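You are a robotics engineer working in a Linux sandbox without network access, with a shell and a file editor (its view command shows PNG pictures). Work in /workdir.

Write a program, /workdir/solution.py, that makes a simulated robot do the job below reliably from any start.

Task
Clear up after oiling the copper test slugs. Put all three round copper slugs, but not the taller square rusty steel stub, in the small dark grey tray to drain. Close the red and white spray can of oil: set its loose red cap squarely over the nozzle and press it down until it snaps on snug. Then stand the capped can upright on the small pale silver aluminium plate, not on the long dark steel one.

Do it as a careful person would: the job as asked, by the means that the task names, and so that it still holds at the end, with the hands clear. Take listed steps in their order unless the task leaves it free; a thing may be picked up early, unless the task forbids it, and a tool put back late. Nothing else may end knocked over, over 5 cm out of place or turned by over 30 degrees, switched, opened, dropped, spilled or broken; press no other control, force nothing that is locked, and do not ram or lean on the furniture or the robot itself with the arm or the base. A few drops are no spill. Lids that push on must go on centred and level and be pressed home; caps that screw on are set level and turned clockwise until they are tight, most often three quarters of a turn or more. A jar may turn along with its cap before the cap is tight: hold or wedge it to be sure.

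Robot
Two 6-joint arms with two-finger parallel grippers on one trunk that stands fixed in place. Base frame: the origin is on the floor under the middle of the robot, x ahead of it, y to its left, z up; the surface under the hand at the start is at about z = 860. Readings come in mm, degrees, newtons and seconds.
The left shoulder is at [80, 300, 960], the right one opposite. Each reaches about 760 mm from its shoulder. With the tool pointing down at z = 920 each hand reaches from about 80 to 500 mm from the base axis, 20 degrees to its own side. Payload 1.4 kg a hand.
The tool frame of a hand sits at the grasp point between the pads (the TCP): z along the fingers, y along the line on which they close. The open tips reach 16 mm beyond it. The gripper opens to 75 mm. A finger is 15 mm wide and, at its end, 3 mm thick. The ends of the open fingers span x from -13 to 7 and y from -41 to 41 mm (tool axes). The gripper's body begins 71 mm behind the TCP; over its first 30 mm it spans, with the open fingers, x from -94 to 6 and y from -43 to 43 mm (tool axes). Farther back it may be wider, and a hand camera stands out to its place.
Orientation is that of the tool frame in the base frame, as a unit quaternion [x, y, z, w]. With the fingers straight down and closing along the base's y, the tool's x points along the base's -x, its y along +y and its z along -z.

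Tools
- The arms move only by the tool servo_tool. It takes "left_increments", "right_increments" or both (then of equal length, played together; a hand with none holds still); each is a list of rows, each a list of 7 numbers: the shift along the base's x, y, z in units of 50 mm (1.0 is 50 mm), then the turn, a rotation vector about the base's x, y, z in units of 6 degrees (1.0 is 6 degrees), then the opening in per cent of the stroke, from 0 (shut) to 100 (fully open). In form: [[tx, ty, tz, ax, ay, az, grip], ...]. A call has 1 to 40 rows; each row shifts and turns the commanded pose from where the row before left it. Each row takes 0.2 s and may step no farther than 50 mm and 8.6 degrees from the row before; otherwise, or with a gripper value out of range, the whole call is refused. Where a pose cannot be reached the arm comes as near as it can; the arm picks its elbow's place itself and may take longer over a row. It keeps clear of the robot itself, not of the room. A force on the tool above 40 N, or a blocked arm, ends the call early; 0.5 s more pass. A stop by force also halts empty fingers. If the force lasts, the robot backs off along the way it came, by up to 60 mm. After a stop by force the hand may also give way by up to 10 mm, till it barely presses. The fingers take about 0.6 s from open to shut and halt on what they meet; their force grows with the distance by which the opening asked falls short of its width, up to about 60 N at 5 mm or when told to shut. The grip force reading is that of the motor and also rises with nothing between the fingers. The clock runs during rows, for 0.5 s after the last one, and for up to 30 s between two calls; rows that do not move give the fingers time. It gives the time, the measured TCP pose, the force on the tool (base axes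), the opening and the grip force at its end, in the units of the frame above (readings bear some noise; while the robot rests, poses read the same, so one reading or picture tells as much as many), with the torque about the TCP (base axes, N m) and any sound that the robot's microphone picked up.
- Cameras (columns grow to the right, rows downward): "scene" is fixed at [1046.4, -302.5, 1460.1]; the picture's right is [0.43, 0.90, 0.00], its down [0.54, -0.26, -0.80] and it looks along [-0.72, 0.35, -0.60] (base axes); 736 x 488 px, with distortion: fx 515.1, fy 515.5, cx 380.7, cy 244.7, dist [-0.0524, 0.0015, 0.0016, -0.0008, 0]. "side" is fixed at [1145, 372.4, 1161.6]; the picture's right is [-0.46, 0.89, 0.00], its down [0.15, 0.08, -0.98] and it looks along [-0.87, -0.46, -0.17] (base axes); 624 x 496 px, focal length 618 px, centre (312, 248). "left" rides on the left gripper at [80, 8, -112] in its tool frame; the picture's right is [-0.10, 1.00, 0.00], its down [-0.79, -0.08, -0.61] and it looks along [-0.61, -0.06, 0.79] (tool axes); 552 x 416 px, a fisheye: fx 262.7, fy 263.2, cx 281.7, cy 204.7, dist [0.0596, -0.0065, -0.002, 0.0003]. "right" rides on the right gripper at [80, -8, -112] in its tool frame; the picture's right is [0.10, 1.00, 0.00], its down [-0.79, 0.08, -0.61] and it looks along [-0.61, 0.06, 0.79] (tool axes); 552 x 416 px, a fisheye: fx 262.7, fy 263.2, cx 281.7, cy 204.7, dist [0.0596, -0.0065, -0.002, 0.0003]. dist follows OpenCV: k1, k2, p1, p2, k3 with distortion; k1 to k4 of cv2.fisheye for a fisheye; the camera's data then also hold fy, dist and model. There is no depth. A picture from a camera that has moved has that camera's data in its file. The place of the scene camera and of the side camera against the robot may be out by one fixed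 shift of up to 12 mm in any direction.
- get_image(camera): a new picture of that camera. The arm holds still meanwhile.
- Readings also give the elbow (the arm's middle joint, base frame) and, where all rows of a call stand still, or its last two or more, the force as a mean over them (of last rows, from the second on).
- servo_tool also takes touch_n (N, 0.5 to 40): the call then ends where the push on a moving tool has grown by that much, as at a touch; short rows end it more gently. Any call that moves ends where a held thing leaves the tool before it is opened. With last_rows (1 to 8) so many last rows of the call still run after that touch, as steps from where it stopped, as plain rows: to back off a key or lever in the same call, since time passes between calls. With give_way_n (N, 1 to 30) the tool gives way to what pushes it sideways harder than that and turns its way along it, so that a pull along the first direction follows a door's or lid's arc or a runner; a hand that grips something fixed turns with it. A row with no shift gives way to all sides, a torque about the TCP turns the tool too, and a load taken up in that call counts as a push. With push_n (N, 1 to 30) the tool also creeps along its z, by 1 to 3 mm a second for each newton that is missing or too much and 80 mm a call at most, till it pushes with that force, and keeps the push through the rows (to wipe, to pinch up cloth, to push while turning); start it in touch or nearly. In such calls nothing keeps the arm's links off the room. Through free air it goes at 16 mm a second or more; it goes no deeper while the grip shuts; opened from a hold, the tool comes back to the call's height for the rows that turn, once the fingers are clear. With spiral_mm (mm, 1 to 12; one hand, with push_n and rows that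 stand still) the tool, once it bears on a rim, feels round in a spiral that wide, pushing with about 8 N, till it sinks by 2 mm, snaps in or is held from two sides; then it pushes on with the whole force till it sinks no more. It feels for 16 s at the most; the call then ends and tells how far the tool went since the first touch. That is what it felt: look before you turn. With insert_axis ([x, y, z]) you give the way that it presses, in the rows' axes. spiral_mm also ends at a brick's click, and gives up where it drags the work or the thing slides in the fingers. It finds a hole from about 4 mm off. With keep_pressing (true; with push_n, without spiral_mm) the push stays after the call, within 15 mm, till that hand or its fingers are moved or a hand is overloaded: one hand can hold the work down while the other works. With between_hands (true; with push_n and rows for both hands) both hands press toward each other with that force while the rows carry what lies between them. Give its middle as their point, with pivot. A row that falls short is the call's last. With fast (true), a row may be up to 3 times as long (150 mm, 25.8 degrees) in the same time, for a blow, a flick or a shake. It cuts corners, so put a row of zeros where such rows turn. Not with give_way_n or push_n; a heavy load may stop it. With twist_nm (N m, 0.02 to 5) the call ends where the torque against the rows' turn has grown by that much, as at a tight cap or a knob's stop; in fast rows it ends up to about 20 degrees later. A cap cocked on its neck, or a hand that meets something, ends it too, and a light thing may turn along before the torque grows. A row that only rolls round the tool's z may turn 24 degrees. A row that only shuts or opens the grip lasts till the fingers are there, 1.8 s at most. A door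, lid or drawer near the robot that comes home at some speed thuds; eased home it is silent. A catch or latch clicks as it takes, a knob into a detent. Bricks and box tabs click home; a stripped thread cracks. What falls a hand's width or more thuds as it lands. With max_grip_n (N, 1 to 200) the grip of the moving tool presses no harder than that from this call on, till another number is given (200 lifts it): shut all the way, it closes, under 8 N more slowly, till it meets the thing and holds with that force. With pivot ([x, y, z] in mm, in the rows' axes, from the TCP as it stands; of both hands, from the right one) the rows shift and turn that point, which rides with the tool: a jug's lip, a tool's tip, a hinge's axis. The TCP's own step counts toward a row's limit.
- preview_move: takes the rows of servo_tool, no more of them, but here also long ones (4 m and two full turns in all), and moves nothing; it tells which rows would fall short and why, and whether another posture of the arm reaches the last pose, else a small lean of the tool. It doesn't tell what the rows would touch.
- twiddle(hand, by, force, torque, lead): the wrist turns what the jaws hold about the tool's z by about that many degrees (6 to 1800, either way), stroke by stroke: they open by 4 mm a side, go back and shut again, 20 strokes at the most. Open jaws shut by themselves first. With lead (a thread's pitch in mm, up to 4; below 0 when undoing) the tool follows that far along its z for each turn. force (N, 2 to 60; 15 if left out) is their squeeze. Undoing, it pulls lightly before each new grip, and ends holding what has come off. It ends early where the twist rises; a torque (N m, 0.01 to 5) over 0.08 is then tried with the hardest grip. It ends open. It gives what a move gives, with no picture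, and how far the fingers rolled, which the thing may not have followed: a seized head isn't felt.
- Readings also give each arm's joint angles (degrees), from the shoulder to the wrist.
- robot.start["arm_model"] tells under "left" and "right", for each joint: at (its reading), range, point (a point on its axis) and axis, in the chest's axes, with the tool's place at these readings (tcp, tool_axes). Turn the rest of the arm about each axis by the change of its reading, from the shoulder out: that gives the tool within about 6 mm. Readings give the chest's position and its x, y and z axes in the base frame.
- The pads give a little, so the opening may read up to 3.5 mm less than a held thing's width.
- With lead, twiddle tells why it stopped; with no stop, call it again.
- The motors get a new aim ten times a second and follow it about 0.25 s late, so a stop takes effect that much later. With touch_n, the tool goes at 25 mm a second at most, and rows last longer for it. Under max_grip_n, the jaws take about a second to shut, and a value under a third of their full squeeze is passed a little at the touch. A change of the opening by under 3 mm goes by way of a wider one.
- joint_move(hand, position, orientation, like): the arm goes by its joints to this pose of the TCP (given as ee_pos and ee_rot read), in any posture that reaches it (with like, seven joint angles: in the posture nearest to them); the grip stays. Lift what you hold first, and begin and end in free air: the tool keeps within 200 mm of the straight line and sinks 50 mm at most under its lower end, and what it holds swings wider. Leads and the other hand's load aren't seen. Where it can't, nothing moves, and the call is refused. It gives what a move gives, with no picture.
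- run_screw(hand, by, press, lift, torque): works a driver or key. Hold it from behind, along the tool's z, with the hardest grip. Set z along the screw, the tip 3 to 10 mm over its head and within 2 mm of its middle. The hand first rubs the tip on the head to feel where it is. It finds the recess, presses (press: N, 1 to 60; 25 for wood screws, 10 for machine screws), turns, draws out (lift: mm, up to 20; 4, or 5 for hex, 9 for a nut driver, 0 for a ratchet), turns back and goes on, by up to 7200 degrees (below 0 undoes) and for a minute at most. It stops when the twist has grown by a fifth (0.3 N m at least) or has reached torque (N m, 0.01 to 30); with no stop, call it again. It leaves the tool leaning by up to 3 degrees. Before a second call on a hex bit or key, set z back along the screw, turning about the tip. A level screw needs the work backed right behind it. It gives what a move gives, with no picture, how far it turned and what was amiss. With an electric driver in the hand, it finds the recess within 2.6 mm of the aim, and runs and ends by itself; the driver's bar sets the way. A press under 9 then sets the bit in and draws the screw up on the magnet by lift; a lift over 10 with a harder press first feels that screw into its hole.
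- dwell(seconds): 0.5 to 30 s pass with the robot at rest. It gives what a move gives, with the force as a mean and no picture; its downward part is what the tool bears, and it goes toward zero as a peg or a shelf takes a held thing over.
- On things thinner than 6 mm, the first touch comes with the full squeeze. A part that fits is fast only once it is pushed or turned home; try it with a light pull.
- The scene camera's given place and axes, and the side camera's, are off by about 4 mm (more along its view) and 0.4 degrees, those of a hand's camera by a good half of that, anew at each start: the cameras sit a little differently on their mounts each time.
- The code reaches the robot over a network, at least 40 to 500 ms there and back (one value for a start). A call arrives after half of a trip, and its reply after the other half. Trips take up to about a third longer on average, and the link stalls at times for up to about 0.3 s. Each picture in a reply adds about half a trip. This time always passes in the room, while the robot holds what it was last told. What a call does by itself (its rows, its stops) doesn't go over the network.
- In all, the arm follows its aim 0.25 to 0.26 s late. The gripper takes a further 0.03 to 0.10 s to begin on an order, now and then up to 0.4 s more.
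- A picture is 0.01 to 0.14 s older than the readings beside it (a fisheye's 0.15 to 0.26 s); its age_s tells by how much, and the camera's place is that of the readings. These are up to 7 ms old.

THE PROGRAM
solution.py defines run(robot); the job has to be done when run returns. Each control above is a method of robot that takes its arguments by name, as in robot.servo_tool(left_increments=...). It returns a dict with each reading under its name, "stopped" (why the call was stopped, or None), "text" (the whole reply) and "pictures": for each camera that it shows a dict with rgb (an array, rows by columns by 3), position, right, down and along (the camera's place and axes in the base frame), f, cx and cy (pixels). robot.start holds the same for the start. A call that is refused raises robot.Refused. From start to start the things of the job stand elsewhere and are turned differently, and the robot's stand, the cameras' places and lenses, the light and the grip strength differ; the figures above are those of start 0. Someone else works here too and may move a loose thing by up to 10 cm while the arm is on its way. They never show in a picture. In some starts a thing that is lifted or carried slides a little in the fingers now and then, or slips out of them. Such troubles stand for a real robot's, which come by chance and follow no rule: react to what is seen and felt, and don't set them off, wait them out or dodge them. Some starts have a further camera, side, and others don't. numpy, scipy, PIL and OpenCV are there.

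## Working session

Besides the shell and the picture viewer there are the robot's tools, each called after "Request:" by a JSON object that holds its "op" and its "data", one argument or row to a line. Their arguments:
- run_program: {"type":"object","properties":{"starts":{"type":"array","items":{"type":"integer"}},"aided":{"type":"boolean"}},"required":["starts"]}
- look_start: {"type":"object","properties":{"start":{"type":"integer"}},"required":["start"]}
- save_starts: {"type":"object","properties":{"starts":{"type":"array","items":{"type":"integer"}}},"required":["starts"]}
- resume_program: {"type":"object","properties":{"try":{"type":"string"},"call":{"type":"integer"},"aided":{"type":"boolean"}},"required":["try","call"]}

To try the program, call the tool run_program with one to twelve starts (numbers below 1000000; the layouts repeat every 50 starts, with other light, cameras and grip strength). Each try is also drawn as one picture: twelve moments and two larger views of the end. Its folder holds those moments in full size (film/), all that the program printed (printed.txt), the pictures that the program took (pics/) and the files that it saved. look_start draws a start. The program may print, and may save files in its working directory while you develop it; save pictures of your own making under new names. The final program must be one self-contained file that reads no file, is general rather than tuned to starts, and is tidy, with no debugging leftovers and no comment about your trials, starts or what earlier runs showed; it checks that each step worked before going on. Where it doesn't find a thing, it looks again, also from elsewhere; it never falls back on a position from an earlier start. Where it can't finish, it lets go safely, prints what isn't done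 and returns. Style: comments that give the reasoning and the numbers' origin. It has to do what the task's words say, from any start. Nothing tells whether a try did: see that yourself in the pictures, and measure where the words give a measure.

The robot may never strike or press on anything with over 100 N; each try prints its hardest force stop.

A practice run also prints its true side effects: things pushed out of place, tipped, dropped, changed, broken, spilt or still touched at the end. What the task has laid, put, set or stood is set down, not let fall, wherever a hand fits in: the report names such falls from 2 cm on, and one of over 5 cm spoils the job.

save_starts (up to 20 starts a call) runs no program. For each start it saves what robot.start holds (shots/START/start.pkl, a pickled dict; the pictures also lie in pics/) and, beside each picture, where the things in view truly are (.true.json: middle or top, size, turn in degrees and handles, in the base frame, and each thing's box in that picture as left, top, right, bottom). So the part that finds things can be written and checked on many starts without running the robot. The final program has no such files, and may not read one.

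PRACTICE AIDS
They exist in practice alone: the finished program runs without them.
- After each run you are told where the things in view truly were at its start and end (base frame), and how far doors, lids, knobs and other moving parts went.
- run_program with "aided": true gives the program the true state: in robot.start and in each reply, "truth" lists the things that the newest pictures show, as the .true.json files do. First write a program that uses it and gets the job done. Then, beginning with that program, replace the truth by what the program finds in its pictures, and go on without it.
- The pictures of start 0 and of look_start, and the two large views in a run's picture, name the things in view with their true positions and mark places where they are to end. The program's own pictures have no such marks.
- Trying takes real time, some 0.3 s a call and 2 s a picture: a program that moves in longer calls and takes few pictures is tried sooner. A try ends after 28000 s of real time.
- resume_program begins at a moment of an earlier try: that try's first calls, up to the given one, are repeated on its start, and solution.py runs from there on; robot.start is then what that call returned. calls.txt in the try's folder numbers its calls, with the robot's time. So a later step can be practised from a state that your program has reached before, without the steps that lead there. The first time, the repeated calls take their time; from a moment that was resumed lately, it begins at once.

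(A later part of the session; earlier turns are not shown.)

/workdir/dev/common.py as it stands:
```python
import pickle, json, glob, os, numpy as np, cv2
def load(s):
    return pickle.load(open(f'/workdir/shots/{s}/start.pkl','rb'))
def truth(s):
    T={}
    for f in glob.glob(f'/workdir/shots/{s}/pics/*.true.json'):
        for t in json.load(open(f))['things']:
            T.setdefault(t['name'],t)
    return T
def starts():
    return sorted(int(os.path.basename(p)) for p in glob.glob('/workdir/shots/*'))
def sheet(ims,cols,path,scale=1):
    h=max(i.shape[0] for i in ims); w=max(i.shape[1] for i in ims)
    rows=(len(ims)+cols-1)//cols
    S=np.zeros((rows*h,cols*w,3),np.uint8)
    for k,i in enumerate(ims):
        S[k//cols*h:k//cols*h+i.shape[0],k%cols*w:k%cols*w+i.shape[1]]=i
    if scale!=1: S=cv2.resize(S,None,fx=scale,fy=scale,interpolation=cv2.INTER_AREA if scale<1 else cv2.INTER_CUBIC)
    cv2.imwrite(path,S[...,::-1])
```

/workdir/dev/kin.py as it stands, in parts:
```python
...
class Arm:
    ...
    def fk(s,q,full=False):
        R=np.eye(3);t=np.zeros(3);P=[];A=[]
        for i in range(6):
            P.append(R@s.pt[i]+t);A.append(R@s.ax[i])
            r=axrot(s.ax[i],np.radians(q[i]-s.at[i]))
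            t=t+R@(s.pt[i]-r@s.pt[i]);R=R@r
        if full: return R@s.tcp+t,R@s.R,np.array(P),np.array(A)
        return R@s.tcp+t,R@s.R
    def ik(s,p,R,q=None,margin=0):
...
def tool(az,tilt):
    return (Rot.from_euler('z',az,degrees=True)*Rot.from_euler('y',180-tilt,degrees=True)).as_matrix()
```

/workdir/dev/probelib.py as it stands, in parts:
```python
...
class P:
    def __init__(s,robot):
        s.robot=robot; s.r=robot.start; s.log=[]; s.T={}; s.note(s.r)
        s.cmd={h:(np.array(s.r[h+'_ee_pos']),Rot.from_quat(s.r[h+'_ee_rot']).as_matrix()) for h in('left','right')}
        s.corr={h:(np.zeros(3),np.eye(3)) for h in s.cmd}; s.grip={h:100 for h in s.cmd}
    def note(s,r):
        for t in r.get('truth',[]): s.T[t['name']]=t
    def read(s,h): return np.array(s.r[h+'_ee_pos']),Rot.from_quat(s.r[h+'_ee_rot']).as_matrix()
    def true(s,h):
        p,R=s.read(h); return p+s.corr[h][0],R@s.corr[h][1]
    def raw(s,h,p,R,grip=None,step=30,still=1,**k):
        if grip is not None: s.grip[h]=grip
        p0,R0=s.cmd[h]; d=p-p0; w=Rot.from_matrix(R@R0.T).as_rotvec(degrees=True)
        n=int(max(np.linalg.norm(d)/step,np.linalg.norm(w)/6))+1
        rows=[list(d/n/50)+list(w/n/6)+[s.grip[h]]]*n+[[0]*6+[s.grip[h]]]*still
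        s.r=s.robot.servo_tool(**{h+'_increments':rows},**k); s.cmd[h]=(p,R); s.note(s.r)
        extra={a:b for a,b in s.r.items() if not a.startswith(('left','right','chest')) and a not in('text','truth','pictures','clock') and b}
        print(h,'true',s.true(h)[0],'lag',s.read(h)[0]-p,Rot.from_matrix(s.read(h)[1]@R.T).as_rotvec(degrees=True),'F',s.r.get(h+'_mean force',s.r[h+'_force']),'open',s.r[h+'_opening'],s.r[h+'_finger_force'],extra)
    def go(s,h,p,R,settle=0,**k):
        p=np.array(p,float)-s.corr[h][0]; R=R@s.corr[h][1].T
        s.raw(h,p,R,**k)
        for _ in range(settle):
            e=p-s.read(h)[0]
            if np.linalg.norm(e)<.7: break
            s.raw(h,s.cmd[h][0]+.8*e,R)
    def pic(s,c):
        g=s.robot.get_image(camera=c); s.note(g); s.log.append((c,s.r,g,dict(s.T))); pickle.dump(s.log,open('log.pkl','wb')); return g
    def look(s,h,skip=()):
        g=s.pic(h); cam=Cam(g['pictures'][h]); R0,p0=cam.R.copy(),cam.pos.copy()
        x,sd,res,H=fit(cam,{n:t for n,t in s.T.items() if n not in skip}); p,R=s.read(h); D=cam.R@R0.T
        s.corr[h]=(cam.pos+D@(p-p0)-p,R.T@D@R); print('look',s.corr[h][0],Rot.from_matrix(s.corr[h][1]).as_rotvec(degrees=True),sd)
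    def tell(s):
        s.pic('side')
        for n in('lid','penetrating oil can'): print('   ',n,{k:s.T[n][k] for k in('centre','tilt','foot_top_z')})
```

Request:
{"op": "run_program", "data": {
  "starts": [0],
  "aided": true
}}

```text
start 0: the program ran to its end; ended at 76 s after 76 calls; force stops 0; side effects: none; picture: runs/004_start0/film.png
truly, at the start (base frame, mm): tall copper slug middle [388.0, 195.0, 889.0], turned -179.0 degrees; offcut tray middle [579.0, 117.0, 877.0], turned -102.0 degrees; medium copper slug middle [468.0, 180.0, 877.0], turned 175.0 degrees; short copper slug middle [467.0, 91.0, 875.0], turned -137.0 degrees; lid middle [440.0, 302.0, 883.0], turned -90.0 degrees; penetrating oil can middle [393.0, -111.0, 941.0], turned -84.0 degrees; aluminium coupon middle [555.0, -160.0, 862.0], turned -128.0 degrees; tool chest key middle [349.0, -240.0, 765.0], turned to 0.0 degrees (shut 0.0, open 90.0); rusty steel stub middle [546.0, 299.0, 916.0], turned -80.0 degrees; top tool chest drawer middle [524.0, -240.0, 691.0], slid to 0.0 (shut 0.0, open 380.0); second tool chest drawer middle [524.0, -240.0, 616.0], slid to 0.0 (shut 0.0, open 380.0); right-hand leather work glove middle [731.0, 148.0, 872.0]; third tool chest drawer middle [515.0, -240.0, 518.0], slid to 0.0 (shut 0.0, open 380.0); steel plate middle [811.0, -205.0, 861.0], turned -27.0 degrees
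truly, at the end (base frame, mm): tall copper slug middle [388.0, 195.0, 889.0], turned -179.0 degrees; offcut tray middle [579.0, 117.0, 877.0], turned -102.0 degrees; medium copper slug middle [468.0, 180.0, 877.0], turned 175.0 degrees; short copper slug middle [467.0, 91.0, 875.0], turned -137.0 degrees; lid middle [387.0, -101.0, 1014.0], turned -139.0 degrees; penetrating oil can middle [393.0, -107.0, 941.0], turned -85.0 degrees; aluminium coupon middle [555.0, -160.0, 862.0], turned -128.0 degrees; tool chest key middle [349.0, -240.0, 765.0], turned to 0.0 degrees (shut 0.0, open 90.0); top tool chest drawer middle [524.0, -240.0, 691.0], slid to 0.0 (shut 0.0, open 380.0); sanding drum middle [773.0, -37.0, 895.0], turned -8.0 degrees; rusty steel stub middle [546.0, 299.0, 916.0], turned -80.0 degrees
truly, parts that move: tool chest key turns from 0 (shut) to 90 (open) degrees: 0 at the start, 0 to 0 on the way, 0 at the end; top tool chest drawer slides from 0 (shut) to 380 (open) mm: 0 at the start, 0 to 0 on the way, 0 at the end; second tool chest drawer slides from 0 (shut) to 380 (open) mm: 0 at the start, 0 to 0 on the way, 0 at the end; third tool chest drawer slides from 0 (shut) to 380 (open) mm: 0 at the start, 0 to 0 on the way, 0 at the end
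id {'centre': [402.0, -123.0, 1016.0], 'tilt': 4, 'foot_top_z': [990.0, 1041.0]}
    penetrating oil can {'centre': [398.0, -118.0, 943.0], 'tilt': 4, 'foot_top_z': [859.0, 1026.0]}
left true [ 398.3 -119.1 1022.6] lag [ 5.1 -8.3 33.9] [-4.4 -3.5  0.3] F [1.78, -2.65, 8.1] open 65.0 26.8 {}
    lid {'centre': [403.0, -124.0, 1016.0], 'tilt': 4, 'foot_top_z': [990.0, 1041.0]}
    penetrating oil can {'centre': [399.0, -118.0, 943.0], 'tilt': 4, 'foot_top_z': [859.0, 1027.0]}
left true [ 399.6 -121.  1022.7] lag [  6.4 -10.2  38. ] [-5.  -4.   0.2] F [1.65, -1.8, 8.28] open 65.0 26.6 {}
    lid {'centre': [405.0, -126.0, 1016.0], 'tilt': 5, 'foot_top_z': [990.0, 1042.0]}
    penetrating oil can {'centre': [400.0, -119.0, 943.0], 'tilt': 5, 'foot_top_z': [859.0, 1028.0]}
left true [ 401.9 -123.  1022.9] lag [  8.7 -12.2  42.2] [-5.8 -4.7  0.3] F [1.86, -2.74, 9.44] open 65.1 26.8 {}
    lid {'centre': [407.0, -129.0, 1016.0], 'tilt': 6, 'foot_top_z': [990.0, 1043.0]}
    penetrating oil can {'centre': [401.0, -121.0, 944.0], 'tilt': 6, 'foot_top_z': [859.0, 1029.0]}
clock: 71.5
left_ee_pos: [405.5, -134.5, 1033.4]
left_ee_rot: [0.362, 0.822, -0.184, 0.4]
left_force: [1.2, -2.3, 8.3]
left_mean force: [1.86, -2.74, 9.44]
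left_torque: [0.19, 0.16, 0.0]
left_opening: 65.1
left_finger_force: 26.8
left_joint angles: [52.1, 27.3, 0.0, 71.8, 28.8, 92.9, 3.2]
left_elbow: [145.9, 188.6, 1197.0]
right_ee_pos: [328.8, -399.9, 1080.5]
right_ee_rot: [0.167, 0.939, -0.052, 0.295]
right_force: [0.1, -0.6, 0.2]
right_mean force: [0.54, 0.15, 0.3]
right_torque: [-0.03, 0.0, -0.05]
right_opening: 75.0
right_finger_force: 0.0
right_joint angles: [-20.5, -15.5, 0.0, 98.7, 61.9, 89.7, -0.3]
right_elbow: [14.3, -284.7, 1213.4]
left joints allow a turn about the tool's z of: [120.0, -110.0]
chest position: [-0.1, 0.3, 960.0]
chest axes: [[1.0, 0.0, 0.0001], [0.0, 1.0, -0.0001], [-0.0001, 0.0001, 1.0]]
left true [ 396.2 -116.1  996.5] lag [ 3.  -5.3 15.8] [-2.  -1.9  0.3] F [0.87, -1.57, 4.55] open 75.0 0.0 {}
    lid {'centre': [388.0, -102.0, 1014.0], 'tilt': 8, 'foot_top_z': [987.0, 1041.0]}
    penetrating oil can {'centre': [393.0, -107.0, 941.0], 'tilt': 0, 'foot_top_z': [860.0, 1022.0]}
left true [ 363.3  -83.1 1043.1] lag [ 0.1 -2.3 -7.6] [ 0.6  0.2 -0.1] F [-0.5, 3.5, -4.2] open 75.0 0.0 {}
    lid {'centre': [387.0, -101.0, 1014.0], 'tilt': 8, 'foot_top_z': [987.0, 1042.0]}
    penetrating oil can {'centre': [393.0, -107.0, 941.0], 'tilt': 0, 'foot_top_z': [860.0, 1021.0]}
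```

```bash
cd /workdir/dev; sed '/^clock/,$d' ../runs/004_start0/printed.txt | sed -e "s/penetrating oil //; s/'centre'://; s/'foot_top_z'://; s/\.0\([],]\)/\1/g" | awk '/^ +lid/{printf "%s",$0;next}1' | cut -c1-150; python3 -c "
from common import *; from geo import *
log=pickle.load(open('../runs/004_start0/log.pkl','rb'))
H=[g['pictures'][c]['rgb'] for c,r,g,T in log if c=='left']
S=[cv2.resize(g['pictures'][c]['rgb'][110:340,130:435],(552,416)) for c,r,g,T in log if c=='side']
print(len(H),len(S))
sheet([H[2],H[4],H[5],H[6],H[8],H[9],S[6],S[-3],S[-1]],3,'../view/a.png')
"
```

```text
right true [ 396.6 -303.2  949.4] lag [ 0.4 -0.8 -5.3] [ 0.   0.8 -0.1] F [4.2, 0, -0.5] open 75.0 0.2 {}
right true [ 329.2 -399.7 1080.9] lag [-0.8  0.3  0.9] [ 0.1  0.1 -0.2] F [0.7, 0.3, 0.6] open 75.0 0.1 {}
left true [397.4 295.9 951.8] lag [-0.9 -0.9 -4.3] [-0.3  0.6 -0.3] F [0.2, 0.8, -1.4] open 75.1 0.1 {}
left true [420.2 300.  953.6] lag [ 0.2 -2.  -2.4] [0.  0.4 0. ] F [3.2, -0.1, 0.6] open 75.1 0.1 {}
look [-0.6 -2.6 -7.2] [ 0.4  2.5 -0.2] [0.4 0.6 0.5 0.1 0.2 0.1]
left true [431.6 299.9 935.1] lag [ 1.6 -2.1  4.1] [-0.2 -0.4 -0.1] F [-0.1, -0.6, 1.6] open 75.1 0.0 {}
left true [429.3 301.8 928.7] lag [ 0.7 -1.9  1. ] [-0.1 -0.1 -0. ] F [2.7, -1.1, 1.9] open 75.1 0.0 {}
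left true [429.3 302.5 928.3] lag [ 0.1 -1.3 -1.3] [-0.  -0.1  0.1] F [-2.6, -1.3, -0.7] open 75.1 0.0 {}
left true [428.8 302.3 928.1] lag [-0.9 -1.1 -3.7] [-0.   0.   0.1] F [0, 0.7, -0.9] open 75.1 0.0 {}
look [ 0.  -2.6 -7.7] [0.4 2.3 0. ] [0.4 0.6 0.4 0.1 0.2 0.2]
left true [440.2 300.8 887.3] lag [ 0.2 -1.2  1.3] [ 0.1 -0.7 -0.3] F [0.3, 0.1, 1.8] open 75.1 0.1 {}
left true [440.1 301.6 887.3] lag [ 0.3 -1.3  2.4] [ 0.  -0.6 -0.2] F [0.4, -0.7, 1.3] open 75.1 0.2 {}
left true [440.3 302.2 887.4] lag [ 0.6 -1.   3.6] [ 0.1 -0.6 -0. ] F [-0.4, -0.5, 0.7] open 75.1 0.2 {}
left true [440.3 302.3 886.2] lag [ 0.9 -0.7  3.5] [ 0.1 -0.6 -0. ] F [-0.9, -0.2, 1.9] open 75.1 0.2 {}
look [-0.  -2.3 -7.3] [0.2 2.2 0.1] [0.3 0.6 0.4 0.1 0.2 0.2]
left true [438.8 301.7 885.4] lag [-1.2 -0.3 -0.6] [ 0.3 -0.4  0.1] F [-1.6, 0.2, -0.3] open 75.1 0.1 {}
left true [438.8 301.7 885.3] lag [-2.2 -0.6 -1.1] [ 0.3 -0.3  0.1] F [-3.1, -0.3, -0.9] open 75.1 0.1 {}
left true [440.9 301.6 886. ] lag [-1. -1. -1.] [ 0.3 -0.4  0.1] F [-3.8, 0.2, -0.5] open 75.1 0.1 {}
left true [440.3 302.8 885.4] lag [-0.9 -0.2 -1.6] [ 0.2 -0.3  0. ] F [-2.4, -1, 0] open 75.1 0.1 {}
left true [440.4 302.5 885.5] lag [-0.8 -0.5 -1.5] [ 0.3 -0.3  0.1] F [-1.85, -0.15, -0.01] open 65.0 26.5 {}
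    lid { [440, 304, 883], 'tilt': 0,  [860, 906]}    can { [393, -111, 941], 'tilt': 0,  [860, 1021]}
left true [438.8 301.9 939.6] lag [-1.2 -0.1 -6.4] [ 0.1  0.6 -0.1] F [-1.5, -0.7, -2.9] open 65.0 26.3 {}
    lid { [438, 303, 937], 'tilt': 1,  [913, 960]}    can { [393, -111, 941], 'tilt': 0,  [860, 1021]}
left true [ 419.3  250.2 1074.2] lag [-0.7  0.2 -5.8] [ 0.1  0.4 -0.4] F [-1.5, 1.5, -2.5] open 65.0 26.4 {}
left true [ 383.7  -96.7 1068.9] lag [0.7 2.3 2.9] [-0.2 -0.4  0.4] F [-4.2, 5.2, -3.6] open 65.0 26.4 {}
look [ -3.3  11.8 -11.7] [-0.4  2.5  0.3] [0.9 1.5 1.9 0.3 0.3 0.2]
    lid { [385, -88, 1059], 'tilt': 2,  [1036, 1083]}    can { [393, -111, 941], 'tilt': 0,  [860, 1021]}
left true [ 395.5 -109.4 1055.8] lag [2.5 1.6 1.8] [-0.  -0.4  0.3] F [-4.2, 5.8, -2.6] open 65.0 26.6 {}
left true [ 393.1 -111.3 1055.6] lag [2.1 1.  3. ] [-0.1 -0.3  0.2] F [0.2, 1.8, 0] open 65.0 26.4 {}
left true [ 392.3 -110.9 1045.6] lag [ 1.4  1.2 -5.7] [0.8 0.3 0. ] F [-1.7, 3.8, -1.5] open 65.0 26.3 {}
left true [ 392.3 -110.7 1059.6] lag [0.8 1.5 1.6] [-0.2 -0.5  0. ] F [-2, 4, -3.1] open 65.0 27.0 {}
look [ -3.6  11.5 -10.5] [-0.3  2.8  0.1] [0.8 1.7 2.2 0.4 0.3 0.2]
    lid { [397, -116, 1054], 'tilt': 1,  [1030, 1077]}    can { [393, -111, 941], 'tilt': 0,  [860, 1021]}
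left true [ 392.9 -111.4 1049.1] lag [-0.1 -0.4 -4.9] [0.4 0.2 0.3] F [6.5, -8.7, 4.9] open 65.0 26.7 {}
left true [ 393.2 -110.6 1052.4] lag [ 0.2  0.1 -5.5] [0.3 0.2 0.3] F [-2.2, 3.1, -3] open 65.0 26.9 {}
left true [ 392.5 -111.3 1057.1] lag [-0.3 -0.3 -2.1] [-0.  -0.   0.1] F [-4.4, 6.2, -6.4] open 65.0 26.1 {}
left true [ 392.9 -111.  1057.7] lag [-0.3 -0.2  1. ] [-0.1 -0.1  0.2] F [-0.1, 0.6, -0.1] open 65.0 26.4 {}
    lid { [397, -117, 1050], 'tilt': 1,  [1027, 1074]}    can { [393, -111, 941], 'tilt': 0,  [860, 1021]}
left true [ 393.  -111.2 1034.5] lag [-0.2 -0.4 -8.2] [0.9 0.7 0.2] F [3.27, -3.86, 1.32] open 65.0 27.0 {}
    lid { [397, -116, 1027], 'tilt': 2,  [1003, 1051]}    can { [393, -111, 941], 'tilt': 0,  [860, 1021]}
left true [ 391.9 -111.  1025.2] lag [-1.3 -0.2 -3.5] [0.6 0.4 0.1] F [4.94, -5.85, 3.88] open 65.0 26.9 {}
    lid { [396, -116, 1018], 'tilt': 2,  [994, 1042]}    can { [393, -111, 941], 'tilt': 0,  [860, 1022]}
left true [ 391.3 -109.8 1023.1] lag [-1.9  1.  -1.6] [0.6 0.4 0.1] F [4.02, -5.39, 4.17] open 65.0 26.2 {}
    lid { [395, -115, 1016], 'tilt': 2,  [992, 1040]}    can { [393, -111, 941], 'tilt': 0,  [860, 1022]}
left true [ 392.7 -111.1 1022.1] lag [-0.5 -0.3  1.4] [0.1 0.  0.3] F [4.33, -5.03, 5.12] open 65.0 26.9 {}
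    lid { [397, -116, 1015], 'tilt': 3,  [990, 1039]}    can { [394, -112, 941], 'tilt': 1,  [860, 1022]}
left true [ 392.3 -109.7 1021.7] lag [-0.9  1.1  5. ] [-0.2 -0.3  0.4] F [3.68, -5.51, 5.34] open 65.0 26.8 {}
    lid { [396, -115, 1014], 'tilt': 3,  [989, 1039]}    can { [393, -111, 941], 'tilt': 0,  [860, 1022]}
left true [ 392.3 -110.5 1020.8] lag [-0.9  0.3  8.1] [-0.7 -0.5  0.2] F [2.86, -3.32, 5.29] open 65.0 26.5 {}
    lid { [396, -116, 1014], 'tilt': 3,  [989, 1039]}    can { [394, -112, 941], 'tilt': 0,  [860, 1022]}
left true [ 393.  -112.1 1020.8] lag [-0.2 -1.3 12.1] [-1.2 -1.   0.2] F [2.51, -2.95, 5.58] open 65.0 26.4 {}
    lid { [397, -117, 1014], 'tilt': 4,  [989, 1039]}    can { [394, -113, 941], 'tilt': 1,  [860, 1022]}
left true [ 395.6 -115.9 1022.6] lag [ 2.4 -5.1 17.9] [-2.3 -1.8  0.1] F [2.78, -3.57, 6.7] open 65.0 26.4 {}
    lid { [400, -121, 1015], 'tilt': 4,  [990, 1041]}    can { [397, -116, 942], 'tilt': 2,  [860, 1024]}
left true [ 396.1 -117.1 1022.5] lag [ 2.9 -6.3 21.8] [-2.8 -2.2  0.1] F [1.76, -2.04, 6.12] open 65.0 26.9 {}
    lid { [401, -122, 1016], 'tilt': 4,  [990, 1041]}    can { [397, -116, 942], 'tilt': 3,  [859, 1025]}
left true [ 397.  -117.1 1022.3] lag [ 3.8 -6.3 25.6] [-3.1 -2.5  0.3] F [2.31, -2.87, 7.27] open 65.0 26.4 {}
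    lid { [402, -122, 1016], 'tilt': 4,  [990, 1041]}    can { [398, -117, 942], 'tilt': 3,  [859, 1025]}
left true [ 397.6 -118.  1022.1] lag [ 4.4 -7.2 29.4] [-3.8 -2.9  0.2] F [1.75, -2.69, 7.71] open 65.0 26.8 {}
    lid { [402, -123, 1016], 'tilt': 4,  [990, 1041]}    can { [398, -118, 943], 'tilt': 4,  [859, 1026]}
left true [ 398.3 -119.1 1022.6] lag [ 5.1 -8.3 33.9] [-4.4 -3.5  0.3] F [1.78, -2.65, 8.1] open 65.0 26.8 {}
    lid { [403, -124, 1016], 'tilt': 4,  [990, 1041]}    can { [399, -118, 943], 'tilt': 4,  [859, 1027]}
left true [ 399.6 -121.  1022.7] lag [  6.4 -10.2  38. ] [-5.  -4.   0.2] F [1.65, -1.8, 8.28] open 65.0 26.6 {}
    lid { [405, -126, 1016], 'tilt': 5,  [990, 1042]}    can { [400, -119, 943], 'tilt': 5,  [859, 1028]}
left true [ 401.9 -123.  1022.9] lag [  8.7 -12.2  42.2] [-5.8 -4.7  0.3] F [1.86, -2.74, 9.44] open 65.1 26.8 {}
    lid { [407, -129, 1016], 'tilt': 6,  [990, 1043]}    can { [401, -121, 944], 'tilt': 6,  [859, 1029]}
11 21
```

View /workdir/view/a.png

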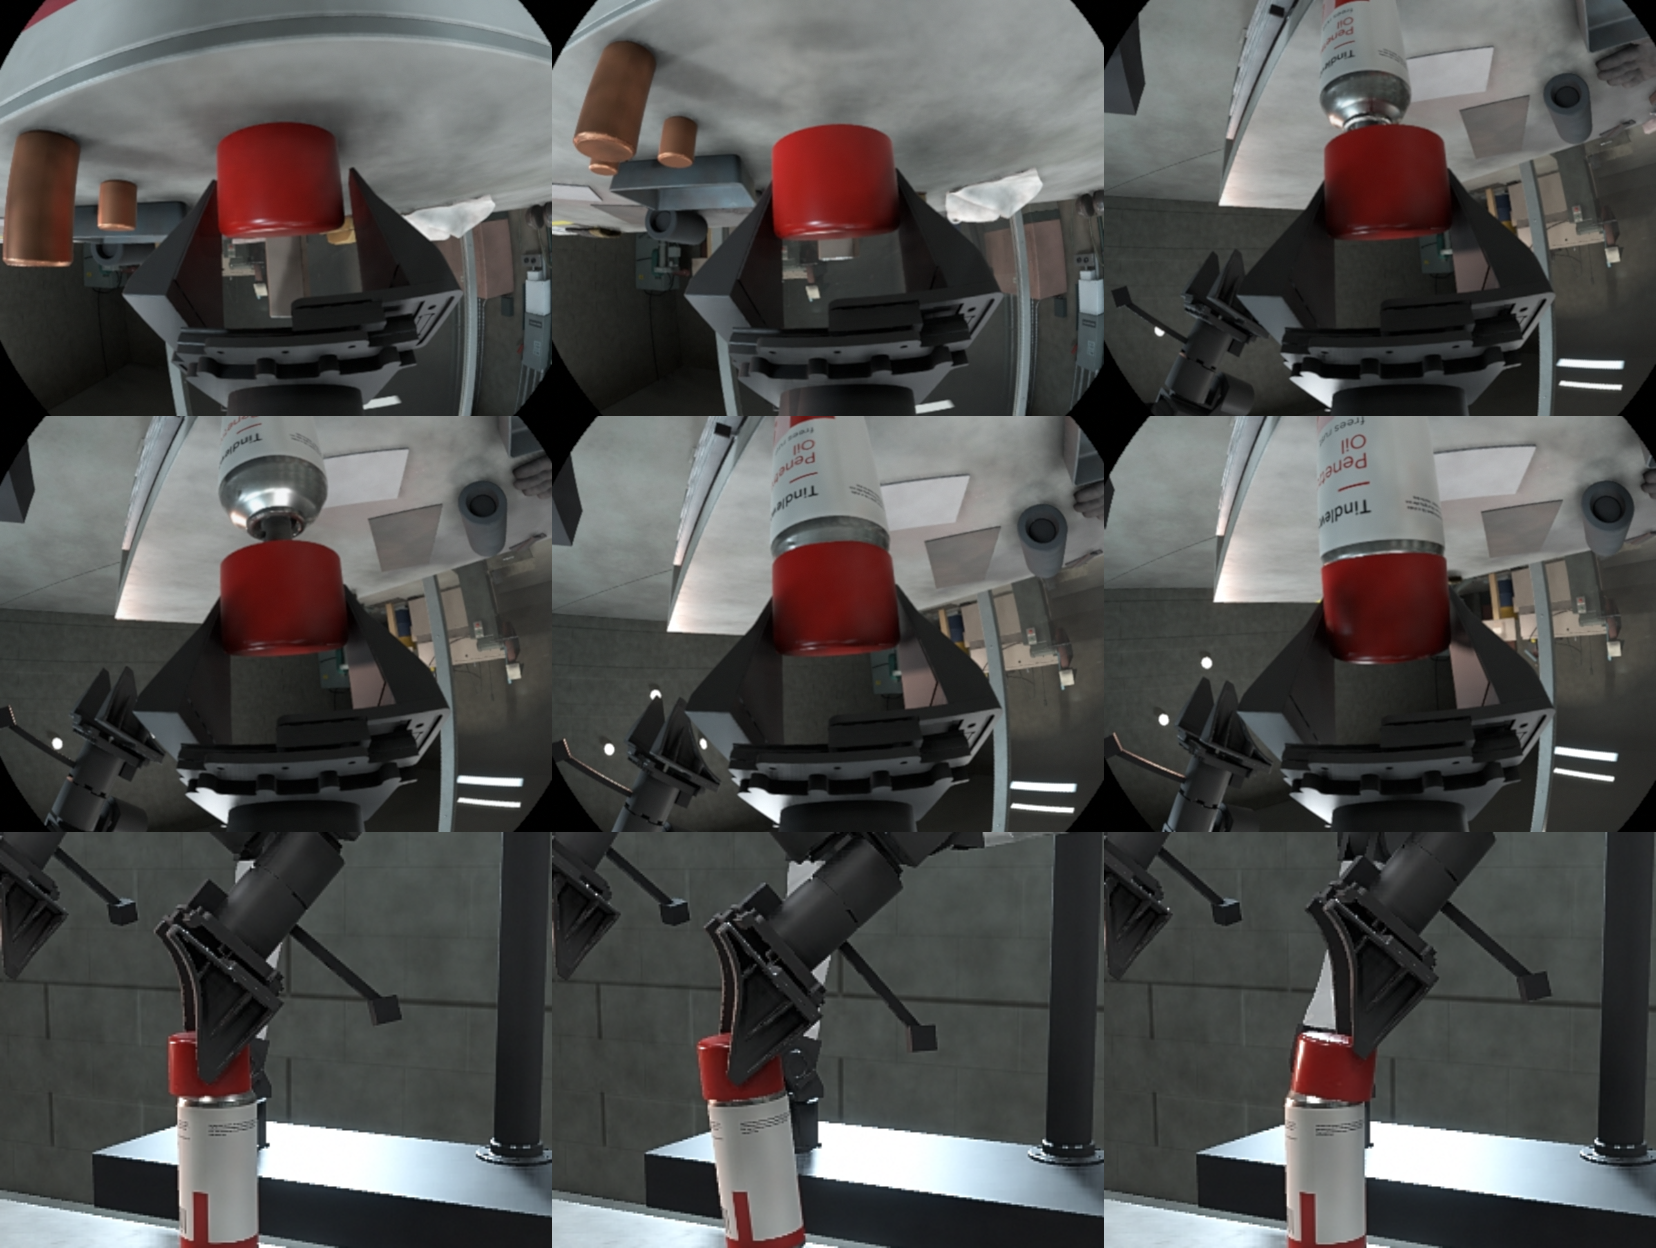

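```bash
cd /workdir/dev; python3 - <<'E'
s=open('probelib.py').read()
s=s.replace("s.cmd[h]=(p,R); s.note(s.r)","s.cmd[h]=(p,R); s.note(s.r); s.moves.append((h,p,R,s.r)); pickle.dump((s.robot.start,s.moves),open('moves.pkl','wb'))")
s=s.replace("s.log=[];","s.log=[]; s.moves=[]; s.arm={h:Arm(s.r,h) for h in('left','right')};")
s=s.replace("""print(h,'true',s.true(h)[0],'lag',s.read(h)[0]-p,Rot.from_matrix(s.read(h)[1]@R.T).as_rotvec(degrees=True),'F',s.r.get(h+'_mean force',s.r[h+'_force']),'open',s.r[h+'_opening'],s.r[h+'_finger_force'],extra)""",
"""q=s.q(h); qc=s.arm[h].ik(p,R,q)[0]; qr=s.arm[h].ik(*s.read(h),q)[0]
        print(s.true(h)[0],'lag',s.read(h)[0]-p,'dq',(qr-qc).round(2).tolist(),'F',np.array(s.r.get(h+'_mean force',s.r[h+'_force'])),s.r[h+'_opening'],extra or '')""")
s=s.replace("""        for n in('lid','penetrating oil can'): print('   ',n,{k:s.T[n][k] for k in('centre','tilt','foot_top_z')})""",
"""        print('      ',*[(np.array(s.T[n]['centre'],int).tolist(),s.T[n]['tilt']) for n in('lid','penetrating oil can')])
    def q(s,h): return np.array(s.r[h+'_joint angles'])[[0,1,3,4,5,6]]""")
open('probelib.py','w').write(s)
E
cat > probe3.py <<'E'
def run(robot):
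    s=P(robot); h='left'
    s.go('right',s.true('right')[0]+[0,0,70],tool(0,0)); s.go('right',[330,-400,1080],tool(-20,35))
    s.go(h,s.true(h)[0]+[0,0,70],tool(0,0))
    cap=np.r_[s.T['lid']['centre'][:2],860+26]; can=np.r_[s.T['penetrating oil can']['centre'][:2],860]
    R=tool(0,42)
    s.go(h,cap+[-10,0,45],R,settle=1); s.look(h)
    s.go(h,cap,R,settle=2,step=15)
    s.raw(h,*s.cmd[h],grip=0,still=5,max_grip_n=200); s.tell()
    s.go(h,cap+[0,0,60],R)
    s.go(h,[420,250,1080],R)
    R=tool(-48,42)
    s.go(h,can+[-10,12,26+190],R); s.look(h,('lid',)); s.tell()
    print('rest')
    for i in range(3): s.raw(h,*s.cmd[h],still=5)
    for name,d in (('down',[0,0,-2]),('up',[0,0,2]),('out',[1,-1.1,0]),('in',[-1,1.1,0]),('side',[1.1,1,0]),('back',[-1.1,-1,0])):
        print(name)
        for i in range(6): s.raw(h,s.cmd[h][0]+d,s.cmd[h][1],still=2)
    print('slow descents')
    for step in (2,4,10):
        s.raw(h,s.cmd[h][0]+[0,0,-24],s.cmd[h][1],step=step,still=2)
        s.raw(h,s.cmd[h][0]+[0,0,24],s.cmd[h][1],step=step,still=2)
    s.tell()
    off=np.array(s.T['lid']['centre'])-s.true(h)[0]; s.corr[h]=(s.corr[h][0]+off,s.corr[h][1])
    s.go(h,can+[0,0,23+165],R); s.tell()
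    s.go(h,can+[0,0,23+145],R,step=4); s.tell()
    e=can-s.T['lid']['centre']; e[2]=-14
    s.raw(h,s.cmd[h][0]+e,s.cmd[h][1],step=3,still=2); s.tell()
    arm=s.arm[h]; K=np.array([80,80,80,10,10,10.]); q0=arm.ik(*s.cmd[h],s.q(h))[0]
    p,_,Pt,A=arm.fk(q0,True); J=np.cross(A,p-Pt)/1000
    for F in range(3,37,3):
        pc,Rc=arm.fk(q0+np.degrees(J@[0,0,-F]/K)); print('F',F)
        s.raw(h,pc,Rc,step=5,still=2); s.tell()
        if s.r['stopped'] or s.T['penetrating oil can']['tilt']>3 or 'click' in s.r['text']: break
    print(s.r['text'][-300:]); s.pic(h)
    s.raw(h,*arm.fk(q0),step=10,still=2); s.tell()
    s.raw(h,*s.cmd[h],grip=100,still=4); s.tell()
    s.raw(h,s.cmd[h][0]+[-30,30,70],s.cmd[h][1]); s.tell(); s.pic(h)
E
cat > mk.sh <<'E'
(cat geo.py kin.py; sed -e '1d' -e '/^if __name__/,$d' fit0.py; cat probelib.py $1) > ../solution.py
E
sh mk.sh probe3.py
```

```text
(no output)
```

Request:
{"op": "run_program", "data": {
  "starts": [0],
  "aided": true
}}

```text
start 0: the program ran to its end; ended at 125 s after 91 calls; force stops 0; side effects: none; picture: runs/005_start0/film.png
truly, at the start (base frame, mm): tall copper slug middle [388.0, 195.0, 889.0], turned -179.0 degrees; offcut tray middle [579.0, 117.0, 877.0], turned -102.0 degrees; medium copper slug middle [468.0, 180.0, 877.0], turned 175.0 degrees; short copper slug middle [467.0, 91.0, 875.0], turned -137.0 degrees; lid middle [440.0, 302.0, 883.0], turned -90.0 degrees; penetrating oil can middle [393.0, -111.0, 941.0], turned -84.0 degrees; aluminium coupon middle [555.0, -160.0, 862.0], turned -128.0 degrees; tool chest key middle [349.0, -240.0, 765.0], turned to 0.0 degrees (shut 0.0, open 90.0); rusty steel stub middle [546.0, 299.0, 916.0], turned -80.0 degrees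; top tool chest drawer middle [524.0, -240.0, 691.0], slid to 0.0 (shut 0.0, open 380.0); second tool chest drawer middle [524.0, -240.0, 616.0], slid to 0.0 (shut 0.0, open 380.0); right-hand leather work glove middle [731.0, 148.0, 872.0]; third tool chest drawer middle [515.0, -240.0, 518.0], slid to 0.0 (shut 0.0, open 380.0); steel plate middle [811.0, -205.0, 861.0], turned -27.0 degrees
truly, at the end (base frame, mm): tall copper slug middle [388.0, 195.0, 889.0], turned -179.0 degrees; offcut tray middle [579.0, 117.0, 877.0], turned -102.0 degrees; medium copper slug middle [468.0, 180.0, 877.0], turned 175.0 degrees; short copper slug middle [467.0, 91.0, 875.0], turned -137.0 degrees; lid middle [492.0, -251.0, 1013.0], turned -133.0 degrees; penetrating oil can middle [492.0, -251.0, 941.0], turned -82.0 degrees; aluminium coupon middle [558.0, -157.0, 862.0], turned -129.0 degrees; tool chest key middle [349.0, -240.0, 765.0], turned to 0.0 degrees (shut 0.0, open 90.0)
truly, parts that move: tool chest key turns from 0 (shut) to 90 (open) degrees: 0 at the start, 0 to 0 on the way, 0 at the end; top tool chest drawer slides from 0 (shut) to 380 (open) mm: 0 at the start, 0 to 0 on the way, 0 at the end; second tool chest drawer slides from 0 (shut) to 380 (open) mm: 0 at the start, 0 to 0 on the way, 0 at the end; third tool chest drawer slides from 0 (shut) to 380 (open) mm: 0 at the start, 0 to 0 on the way, 0 at the end
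 -111, 941], 1)
F 3
[ 392.7 -113.3 1014.7] lag [ 7.8 -7.  21.3] dq [-0.13, -0.95, -1.2, -2.16, 0.25, -0.05] F [-2.   3.9  0.2] 64.9 
       ([394, -111, 1014], 1) ([394, -110, 941], 0)
F 6
[ 392.1 -113.1 1013.5] lag [ 14.  -15.2  39.7] dq [-0.1, -2.13, -1.72, -4.64, 0.35, 0.14] F [ 0.6 -0.3  5.2] 64.9 
       ([394, -111, 1014], 1) ([394, -110, 941], 0)
F 9
[ 391.3 -113.3 1011.8] lag [ 20.5 -24.6  56.4] dq [-0.03, -2.96, -2.8, -6.61, 0.35, 0.08] F [ 1.1 -1.   9. ] 64.9 
       ([394, -111, 1013], 1) ([394, -110, 941], 0)
F 12
[ 390.6 -111.8 1009.8] lag [ 27.6 -32.9  71.6] dq [-0.14, -4.56, -2.43, -9.62, 0.2, 0.06] F [ 0.4  0.5 11.2] 64.9 {'heard': 'snap'}
       ([394, -110, 1013], 1) ([394, -110, 941], 0)
F 15
[ 389.8 -111.9 1008.6] lag [ 35.1 -43.4  86.5] dq [-0.13, -5.64, -3.13, -11.95, 0.1, 0.2] F [-0.2  1.3 12.2] 64.9 
       ([394, -110, 1013], 1) ([394, -110, 941], 0)
F 18
[ 389.2 -112.3 1007.6] lag [ 43.2 -54.8 100.3] dq [-0.06, -6.4, -4.44, -13.79, 0.18, 0.33] F [-2.4  2.8 14.6] 64.9 
       ([394, -110, 1013], 1) ([394, -110, 941], 0)
F 21
[ 388.4 -111.7 1004.4] lag [ 51.4 -65.5 110.6] dq [-0.09, -7.24, -5.26, -15.8, 0.07, 0.38] F [-0.4  1.  18.9] 64.9 
       ([394, -110, 1013], 1) ([394, -110, 941], 0)
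F 24
[ 394.6 -115.6 1013.7] lag [ 66.8 -81.2 132.1] dq [-0.29, -8.47, -6.82, -19.55, 0.48, 0.81] F [ 0.5 -0.9 22.3] 64.9 {'stopped': 'stopped in row 6 (left hand): the arm was blocked; the commanded pose is now the measured one', 'stops so far': 1, 'stopped in row 6 (left hand)': 'the arm was blocked; the commanded pose is now the measured one'}
       ([395, -113, 1013], 0) ([396, -113, 941], 0)
bow: [11.1, -279.3, 1211.7]
left joints allow a turn about the tool's z of: [120.0, -110.0]
chest position: [-0.0, 0.2, 960.0]
chest axes: [[1.0, 0.0, 0.0], [0.0, 1.0, 0.0], [0.0, 0.0, 1.0]]
stops so far: 1
stopped in row 6 (left hand): the arm was blocked; the commanded pose is now the measured one
[ 446.6 -184.4 1098.8] lag [ 55.6 -70.4  84.8] dq [-0.12, 5.3, -9.92, -20.64, -0.01, 0.23] F [-5.   7.4 -6.9] 64.9 {'stops so far': 1}
       ([448, -188, 1091], 24) ([467, -211, 1025], 24)
[ 451.3 -190.8 1119.8] lag [ 60.3 -76.8 105.8] dq [-0.06, 5.5, -11.42, -23.6, 0.16, 0.24] F [-2.   3.5 -3.7] 74.8 {'stops so far': 1}
       ([492, -250, 1013], 0) ([492, -250, 941], 0)
[ 424.2 -165.3 1196.1] lag [ 63.2 -81.3 112.1] dq [-0.15, 7.63, -14.51, -24.54, 0.02, -0.33] F [-1.1  2.2 -3.8] 74.8 {'stops so far': 1}
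       ([492, -251, 1013], 0) ([492, -251, 941], 0)
```

```bash
cd /workdir/runs; head -c 3500 $(ls -d * | tail -1)/printed.txt
```

```text
[ 396.3 -303.1  948.9] lag [ 0.1 -0.7 -5.8] dq [0.05, 1.2, -0.2, 0.14, 0.35, 0.05] F [ 0.8 -0.5 -1.8] 75.0 
[ 329.  -400.2 1080.2] lag [-1.  -0.2  0.2] dq [0.06, 0.03, -0.15, 0.33, 0.35, 0.24] F [ 2.  -0.1  2. ] 75.0 
[397.8 296.  953.3] lag [-0.5 -0.8 -2.8] dq [-0.02, 0.47, 0.07, 0.04, -0.35, -0.13] F [ 0.2  0.7 -1.1] 75.1 
[430.7 300.1 928.5] lag [ 0.7 -1.9 -2.5] dq [0.31, 0.75, -0.45, 0.32, 0.14, 0.38] F [ 3.7 -0.1  0.1] 75.1 
[430.6 300.9 929.3] lag [ 1.2 -2.6 -3.7] dq [0.52, 0.81, -0.1, -0.3, 0.39, 0.49] F [ 2.6  0.  -1.1] 75.1 
look [-0.6 -2.6 -7.3] [ 0.4  2.4 -0. ] [0.3 0.6 0.4 0.1 0.2 0.2]
[441.5 299.9 889. ] lag [ 1.5 -2.1  3. ] dq [0.32, -0.28, -0.2, -0.02, 0.09, 0.3] F [ 1.1 -1.4  0.7] 75.1 
[439.4 302.  886.1] lag [ 0.6 -1.6  2.5] dq [0.36, -0.35, -0.09, 0.1, 0.33, 0.24] F [ 0.  -1.2  1.7] 75.1 
[439.7 302.3 885.7] lag [ 0.9 -1.3  2.1] dq [0.31, -0.23, -0.11, -0.01, 0.29, 0.2] F [-1.1 -0.4  1.1] 64.9 
       ([440, 303, 883], 0) ([393, -111, 941], 0)
[438.  301.3 937.8] lag [-2.  -0.7 -8.2] dq [0.1, 0.56, 1.0, -0.82, 0.0, -0.01] F [ 0.  -0.3 -2.6] 64.9 
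[ 419.2  250.5 1078.9] lag [-0.8  0.5 -1.1] dq [-0.18, -0.35, 0.61, -0.39, -0.33, -0.28] F [-1.8  1.4 -2.7] 64.9 
[ 381.4  -99.4 1077.2] lag [-1.6 -0.4  1.2] dq [0.21, -0.84, 1.31, -1.05, 0.23, 0.35] F [-6.6  9.9 -7. ] 64.9 
look [-4.1 11.1 -9.9] [-0.3  2.5  0.3] [0.9 1.8 2.2 0.4 0.3 0.2]
       ([383, -90, 1068], 1) ([393, -111, 941], 0)
rest
[ 378.3  -85.3 1074.5] lag [-1.2  0.   1.1] dq [0.16, -0.64, 0.92, -0.69, 0.26, 0.34] F [-3.4  4.2 -3.9] 64.9 
[ 378.3  -85.4 1074.6] lag [-1.2 -0.1  1.2] dq [0.16, -0.6, 0.85, -0.65, 0.26, 0.35] F [-3.4  4.2 -3.5] 64.9 
[ 378.3  -85.4 1074.6] lag [-1.2 -0.1  1.2] dq [0.18, -0.78, 1.19, -0.95, 0.31, 0.3] F [-3.2  4.1 -3.4] 64.9 
down
[ 378.4  -85.5 1074.5] lag [-1.1 -0.2  3.1] dq [0.16, -0.35, 0.02, -0.07, 0.26, 0.35] F [-0.2  0.4  0.8] 64.9 
[ 378.6  -84.8 1072.7] lag [-0.9  0.5  3.3] dq [0.1, -0.26, -0.27, 0.27, 0.22, 0.19] F [ 1.5 -1.6  2.7] 64.9 
[ 378.6  -84.7 1067.8] lag [-0.9  0.6  0.4] dq [0.11, -0.05, -0.11, 0.33, 0.29, 0.24] F [ 1.9 -2.6  2.5] 64.9 
[ 378.9  -84.9 1067.8] lag [-0.6  0.4  2.4] dq [0.07, 0.07, -0.69, 0.64, 0.22, 0.23] F [ 0.5 -0.5  1.1] 64.9 
[ 378.8  -85.2 1063.4] lag [-0.7  0.1  0. ] dq [0.15, 0.28, -0.62, 0.68, 0.38, 0.3] F [ 2.4 -3.   2.8] 64.9 
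[ 379.1  -85.  1057.3] lag [-0.4  0.3 -4.1] dq [0.1, 0.57, -0.36, 0.66, 0.32, 0.22] F [ 1.3 -2.   1.4] 64.9 
up
[ 379.8  -84.7 1057.3] lag [ 0.3  0.6 -6.1] dq [-0.02, 0.28, 0.63, -0.17, 0.19, 0.15] F [-2.   1.9 -2.8] 64.9 
[ 379.5  -85.4 1060.3] lag [ 0.  -0.1 -5.1] dq [0.07, 0.12, 0.78, -0.44, 0.23, 0.17] F [-1.8  2.6 -2.9] 64.9 
[ 379.9  -84.8 1064.9] lag [ 0.4  0.5 -2.5] dq [0.0, -0.2, 0.85, -0.59, 0.26, 0.14] F [-3.   3.6 -4.3] 64.9 
[ 379.6  -84.7 1066.8] lag [ 0.1  0.6 -2.6] dq [0.02, -0.29, 1.01, -0.66, 0.28, 0.16] F [-3.   3.2 -3.7] 64.9 
[ 379.6  -84.7 1072.5] lag [0.1 0.6 1.1] dq [0.0, -0.46, 0.62, -0.51, 0.2, 0.1] F [-4.1  4.6 -4.5] 64.9 
[ 378.7  -84.7 1076.8] lag [-0.8  0.6  3.4] dq [0.08, -0.6, 0.39, -0.32, 0.19, 0.12] F [-4.8  5.9 -4.8] 64.9 
out
[ 380.   -86.1 1076.7] lag [-0.5  0.3  3.3] dq [0.05, -0.37, 0.01, -0.08, 0.12, 0.13] F [-5.7  7.  -6. ] 64.9 
[ 380.9  -87.3 1077.1] lag [-0.6  0.2  3.7] dq [0.07, -0.31, -0.17, 0.04, 0.14, 0.14] F [-5.3  6.9 -5.6] 64.9 
[ 381.9  -88.5 1076.5] lag [-0.6  0.1  3.1] dq [0.08, -0.37, 0.06, -0.13, 0.14, 0.15] F [-4.2  5.5 -5. ] 64.9 
[ 382.7  -89.8 1077.1] lag [-0.8 -0.1  3.7] dq [0.13, -0.41, 0.04, -0.16, 0.23, 
```

```bash
cd /workdir/dev; sed -n '36,82p' ../runs/005_start0/printed.txt | cut -c1-125 | sed 's/ F \[.*//' ; python3 -c "
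from common import *; from kin import *
np.set_printoptions(precision=2,suppress=True,linewidth=200)
st,M=pickle.load(open('../runs/005_start0/moves.pkl','rb'));a=Arm(st,'left')
X=[];Y=[]
for h,p,R,r in M[2:-4]:
    q=np.array(r[h+'_joint angles'])[[0,1,3,4,5,6]]; qc=a.ik(p,R,q)[0]; qr=a.ik(np.array(r[h+'_ee_pos']),Rot.from_quat(r[h+'_ee_rot']).as_matrix(),q)[0]
    t,_,P,A=a.fk(q,True); J=np.c_[np.cross(A,t-P)/1000,A]
    X.append(np.radians(qr-qc));Y.append(J@np.r_[r.get(h+'_mean force',r[h+'_force']),r[h+'_torque']])
X=np.array(X);Y=np.array(Y)
for j in range(6): c=np.polyfit(X[:,j],Y[:,j],1);print(j,c,np.std(Y[:,j]-np.polyval(c,X[:,j])),np.std(Y[:,j]))
"
```

```text
[ 380.9  -87.3 1077.1] lag [-0.6  0.2  3.7] dq [0.07, -0.31, -0.17, 0.04, 0.14, 0.14]
[ 381.9  -88.5 1076.5] lag [-0.6  0.1  3.1] dq [0.08, -0.37, 0.06, -0.13, 0.14, 0.15]
[ 382.7  -89.8 1077.1] lag [-0.8 -0.1  3.7] dq [0.13, -0.41, 0.04, -0.16, 0.23, 0.16]
[ 383.1  -90.3 1076.9] lag [-1.4  0.5  3.5] dq [0.15, -0.7, 0.54, -0.36, 0.24, 0.17]
[ 384.7  -90.7 1077.4] lag [-0.8  1.2  4. ] dq [0.07, -0.63, 0.28, -0.14, 0.28, 0.08]
in
[ 384.7  -90.6 1077.5] lag [0.2 0.2 4.1] dq [0.04, -0.17, -0.46, 0.14, 0.26, 0.06]
[ 383.9  -90.4 1076. ] lag [ 0.4 -0.7  2.6] dq [0.1, 0.3, -0.97, 0.46, 0.31, 0.16]
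[ 383.   -89.1 1070.6] lag [ 0.5 -0.5 -2.8] dq [0.02, 0.67, -0.68, 0.57, 0.12, 0.06]
[ 381.8  -88.4 1066.8] lag [ 0.3 -0.9 -6.6] dq [0.11, 1.14, -0.82, 0.86, 0.26, 0.1]
[ 381.   -87.2 1066.9] lag [ 0.5 -0.8 -6.5] dq [0.08, 1.15, -0.85, 0.89, 0.25, 0.07]
[ 379.8  -85.2 1067.3] lag [ 0.3  0.1 -6.1] dq [0.01, 0.67, -0.1, 0.41, 0.17, 0.09]
side
[ 380.5  -84.9 1067.3] lag [-0.1 -0.6 -6.1] dq [0.11, 0.76, -0.23, 0.46, 0.24, 0.16]
[ 380.7  -84.7 1067.5] lag [-1.  -1.4 -5.9] dq [0.27, 0.81, -0.35, 0.54, 0.35, 0.28]
[ 381.6  -84.4 1067.8] lag [-1.2 -2.1 -5.6] dq [0.37, 0.84, -0.42, 0.48, 0.47, 0.33]
[ 382.9  -83.1 1067.6] lag [-1.  -1.8 -5.8] dq [0.33, 0.78, -0.28, 0.4, 0.45, 0.29]
[ 384.4  -81.9 1067.7] lag [-0.6 -1.6 -5.7] dq [0.27, 0.84, -0.4, 0.47, 0.37, 0.15]
[ 384.9  -81.4 1067.7] lag [-1.2 -2.1 -5.7] dq [0.38, 0.83, -0.39, 0.48, 0.45, 0.22]
back
[ 384.4  -81.9 1066.2] lag [-0.6 -1.6 -7.2] dq [0.27, 0.66, 0.22, 0.02, 0.37, 0.15]
[ 383.9  -82.3 1066.3] lag [ 0.  -1.  -7.1] dq [0.09, 0.68, 0.16, 0.09, 0.05, -0.07]
[ 383.2  -82.8 1066.5] lag [ 0.4 -0.5 -6.9] dq [0.0, 0.66, 0.14, 0.13, -0.01, -0.13]
[ 382.8  -83.2 1066.6] lag [ 1.1  0.1 -6.8] dq [-0.13, 0.68, 0.07, 0.18, -0.14, -0.31]
[ 381.6  -84.2 1066.7] lag [ 1.   0.1 -6.7] dq [-0.12, 0.67, 0.06, 0.2, -0.14, -0.31]
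[ 379.7  -85.7 1066.7] lag [ 0.2 -0.4 -6.7] dq [0.01, 0.65, 0.1, 0.2, -0.05, -0.21]
slow descents
[ 380.2  -87.3 1045.9] lag [ 0.7 -2.  -3.5] dq [0.05, 1.01, -1.01, 0.62, -0.14, -0.2]
[ 378.7  -84.8 1076.4] lag [-0.8  0.5  3. ] dq [0.04, -0.47, 0.21, -0.16, -0.07, -0.31]
[ 380.1  -87.2 1046.2] lag [ 0.6 -1.9 -3.2] dq [0.05, 0.99, -1.05, 0.68, -0.14, -0.2]
[ 379.1  -84.3 1075.6] lag [-0.4  1.   2.2] dq [-0.04, -0.63, 0.65, -0.46, -0.08, -0.27]
[ 381.   -86.4 1044.7] lag [ 1.5 -1.1 -4.7] dq [-0.07, 0.92, -0.62, 0.36, -0.13, -0.32]
[ 379.   -84.4 1076.8] lag [-0.5  0.9  3.4] dq [-0.04, -0.73, 0.62, -0.51, -0.15, -0.3]
       ([384, -90, 1070], 1) ([393, -111, 941], 0)
[ 393.  -106.2 1045.8] lag [ 0.   4.8 -2.2] dq [-0.22, -0.53, 1.01, 0.16, 0.2, -0.43]
       ([393, -105, 1045], 2) ([393, -111, 941], 0)
[ 394.8 -110.3 1022. ] lag [ 1.8  0.7 -6. ] dq [-0.08, 0.86, -0.42, 0.47, 0.32, -0.27]
       ([395, -108, 1021], 2) ([393, -111, 941], 0)
[ 394.1 -115.3 1016.1] lag [ 3.1 -1.3  2.1] dq [-0.18, 0.67, -1.38, 0.48, -0.09, -0.28]
       ([395, -113, 1015], 1) ([394, -111, 941], 1)
F 3
[ 392.7 -113.3 1014.7] lag [ 7.8 -7.  21.3] dq [-0.13, -0.95, -1.2, -2.16, 0.25, -0.05]
       ([394, -111, 1014], 1) ([394, -110, 941], 0)
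F 6
[ 392.1 -113.1 1013.5] lag [ 14.  -15.2  39.7] dq [-0.1, -2.13, -1.72, -4.64, 0.35, 0.14]
       ([394, -111, 1014], 1) ([394, -110, 941], 0)
F 9
0 [50.59 -0.11] 0.183571333097613 0.22835945385797624
1 [56.7  -0.09] 1.4884915165769343 2.21709048463929
2 [91.33  0.26] 1.2599143667445767 2.2756791733853823
3 [5.91 0.06] 1.4792645563695304 1.518010468059283
4 [-8.34  0.03] 0.07069825278301342 0.07568667392046491
5 [8.52 0.01] 0.03717671167409843 0.049609629334425726
```

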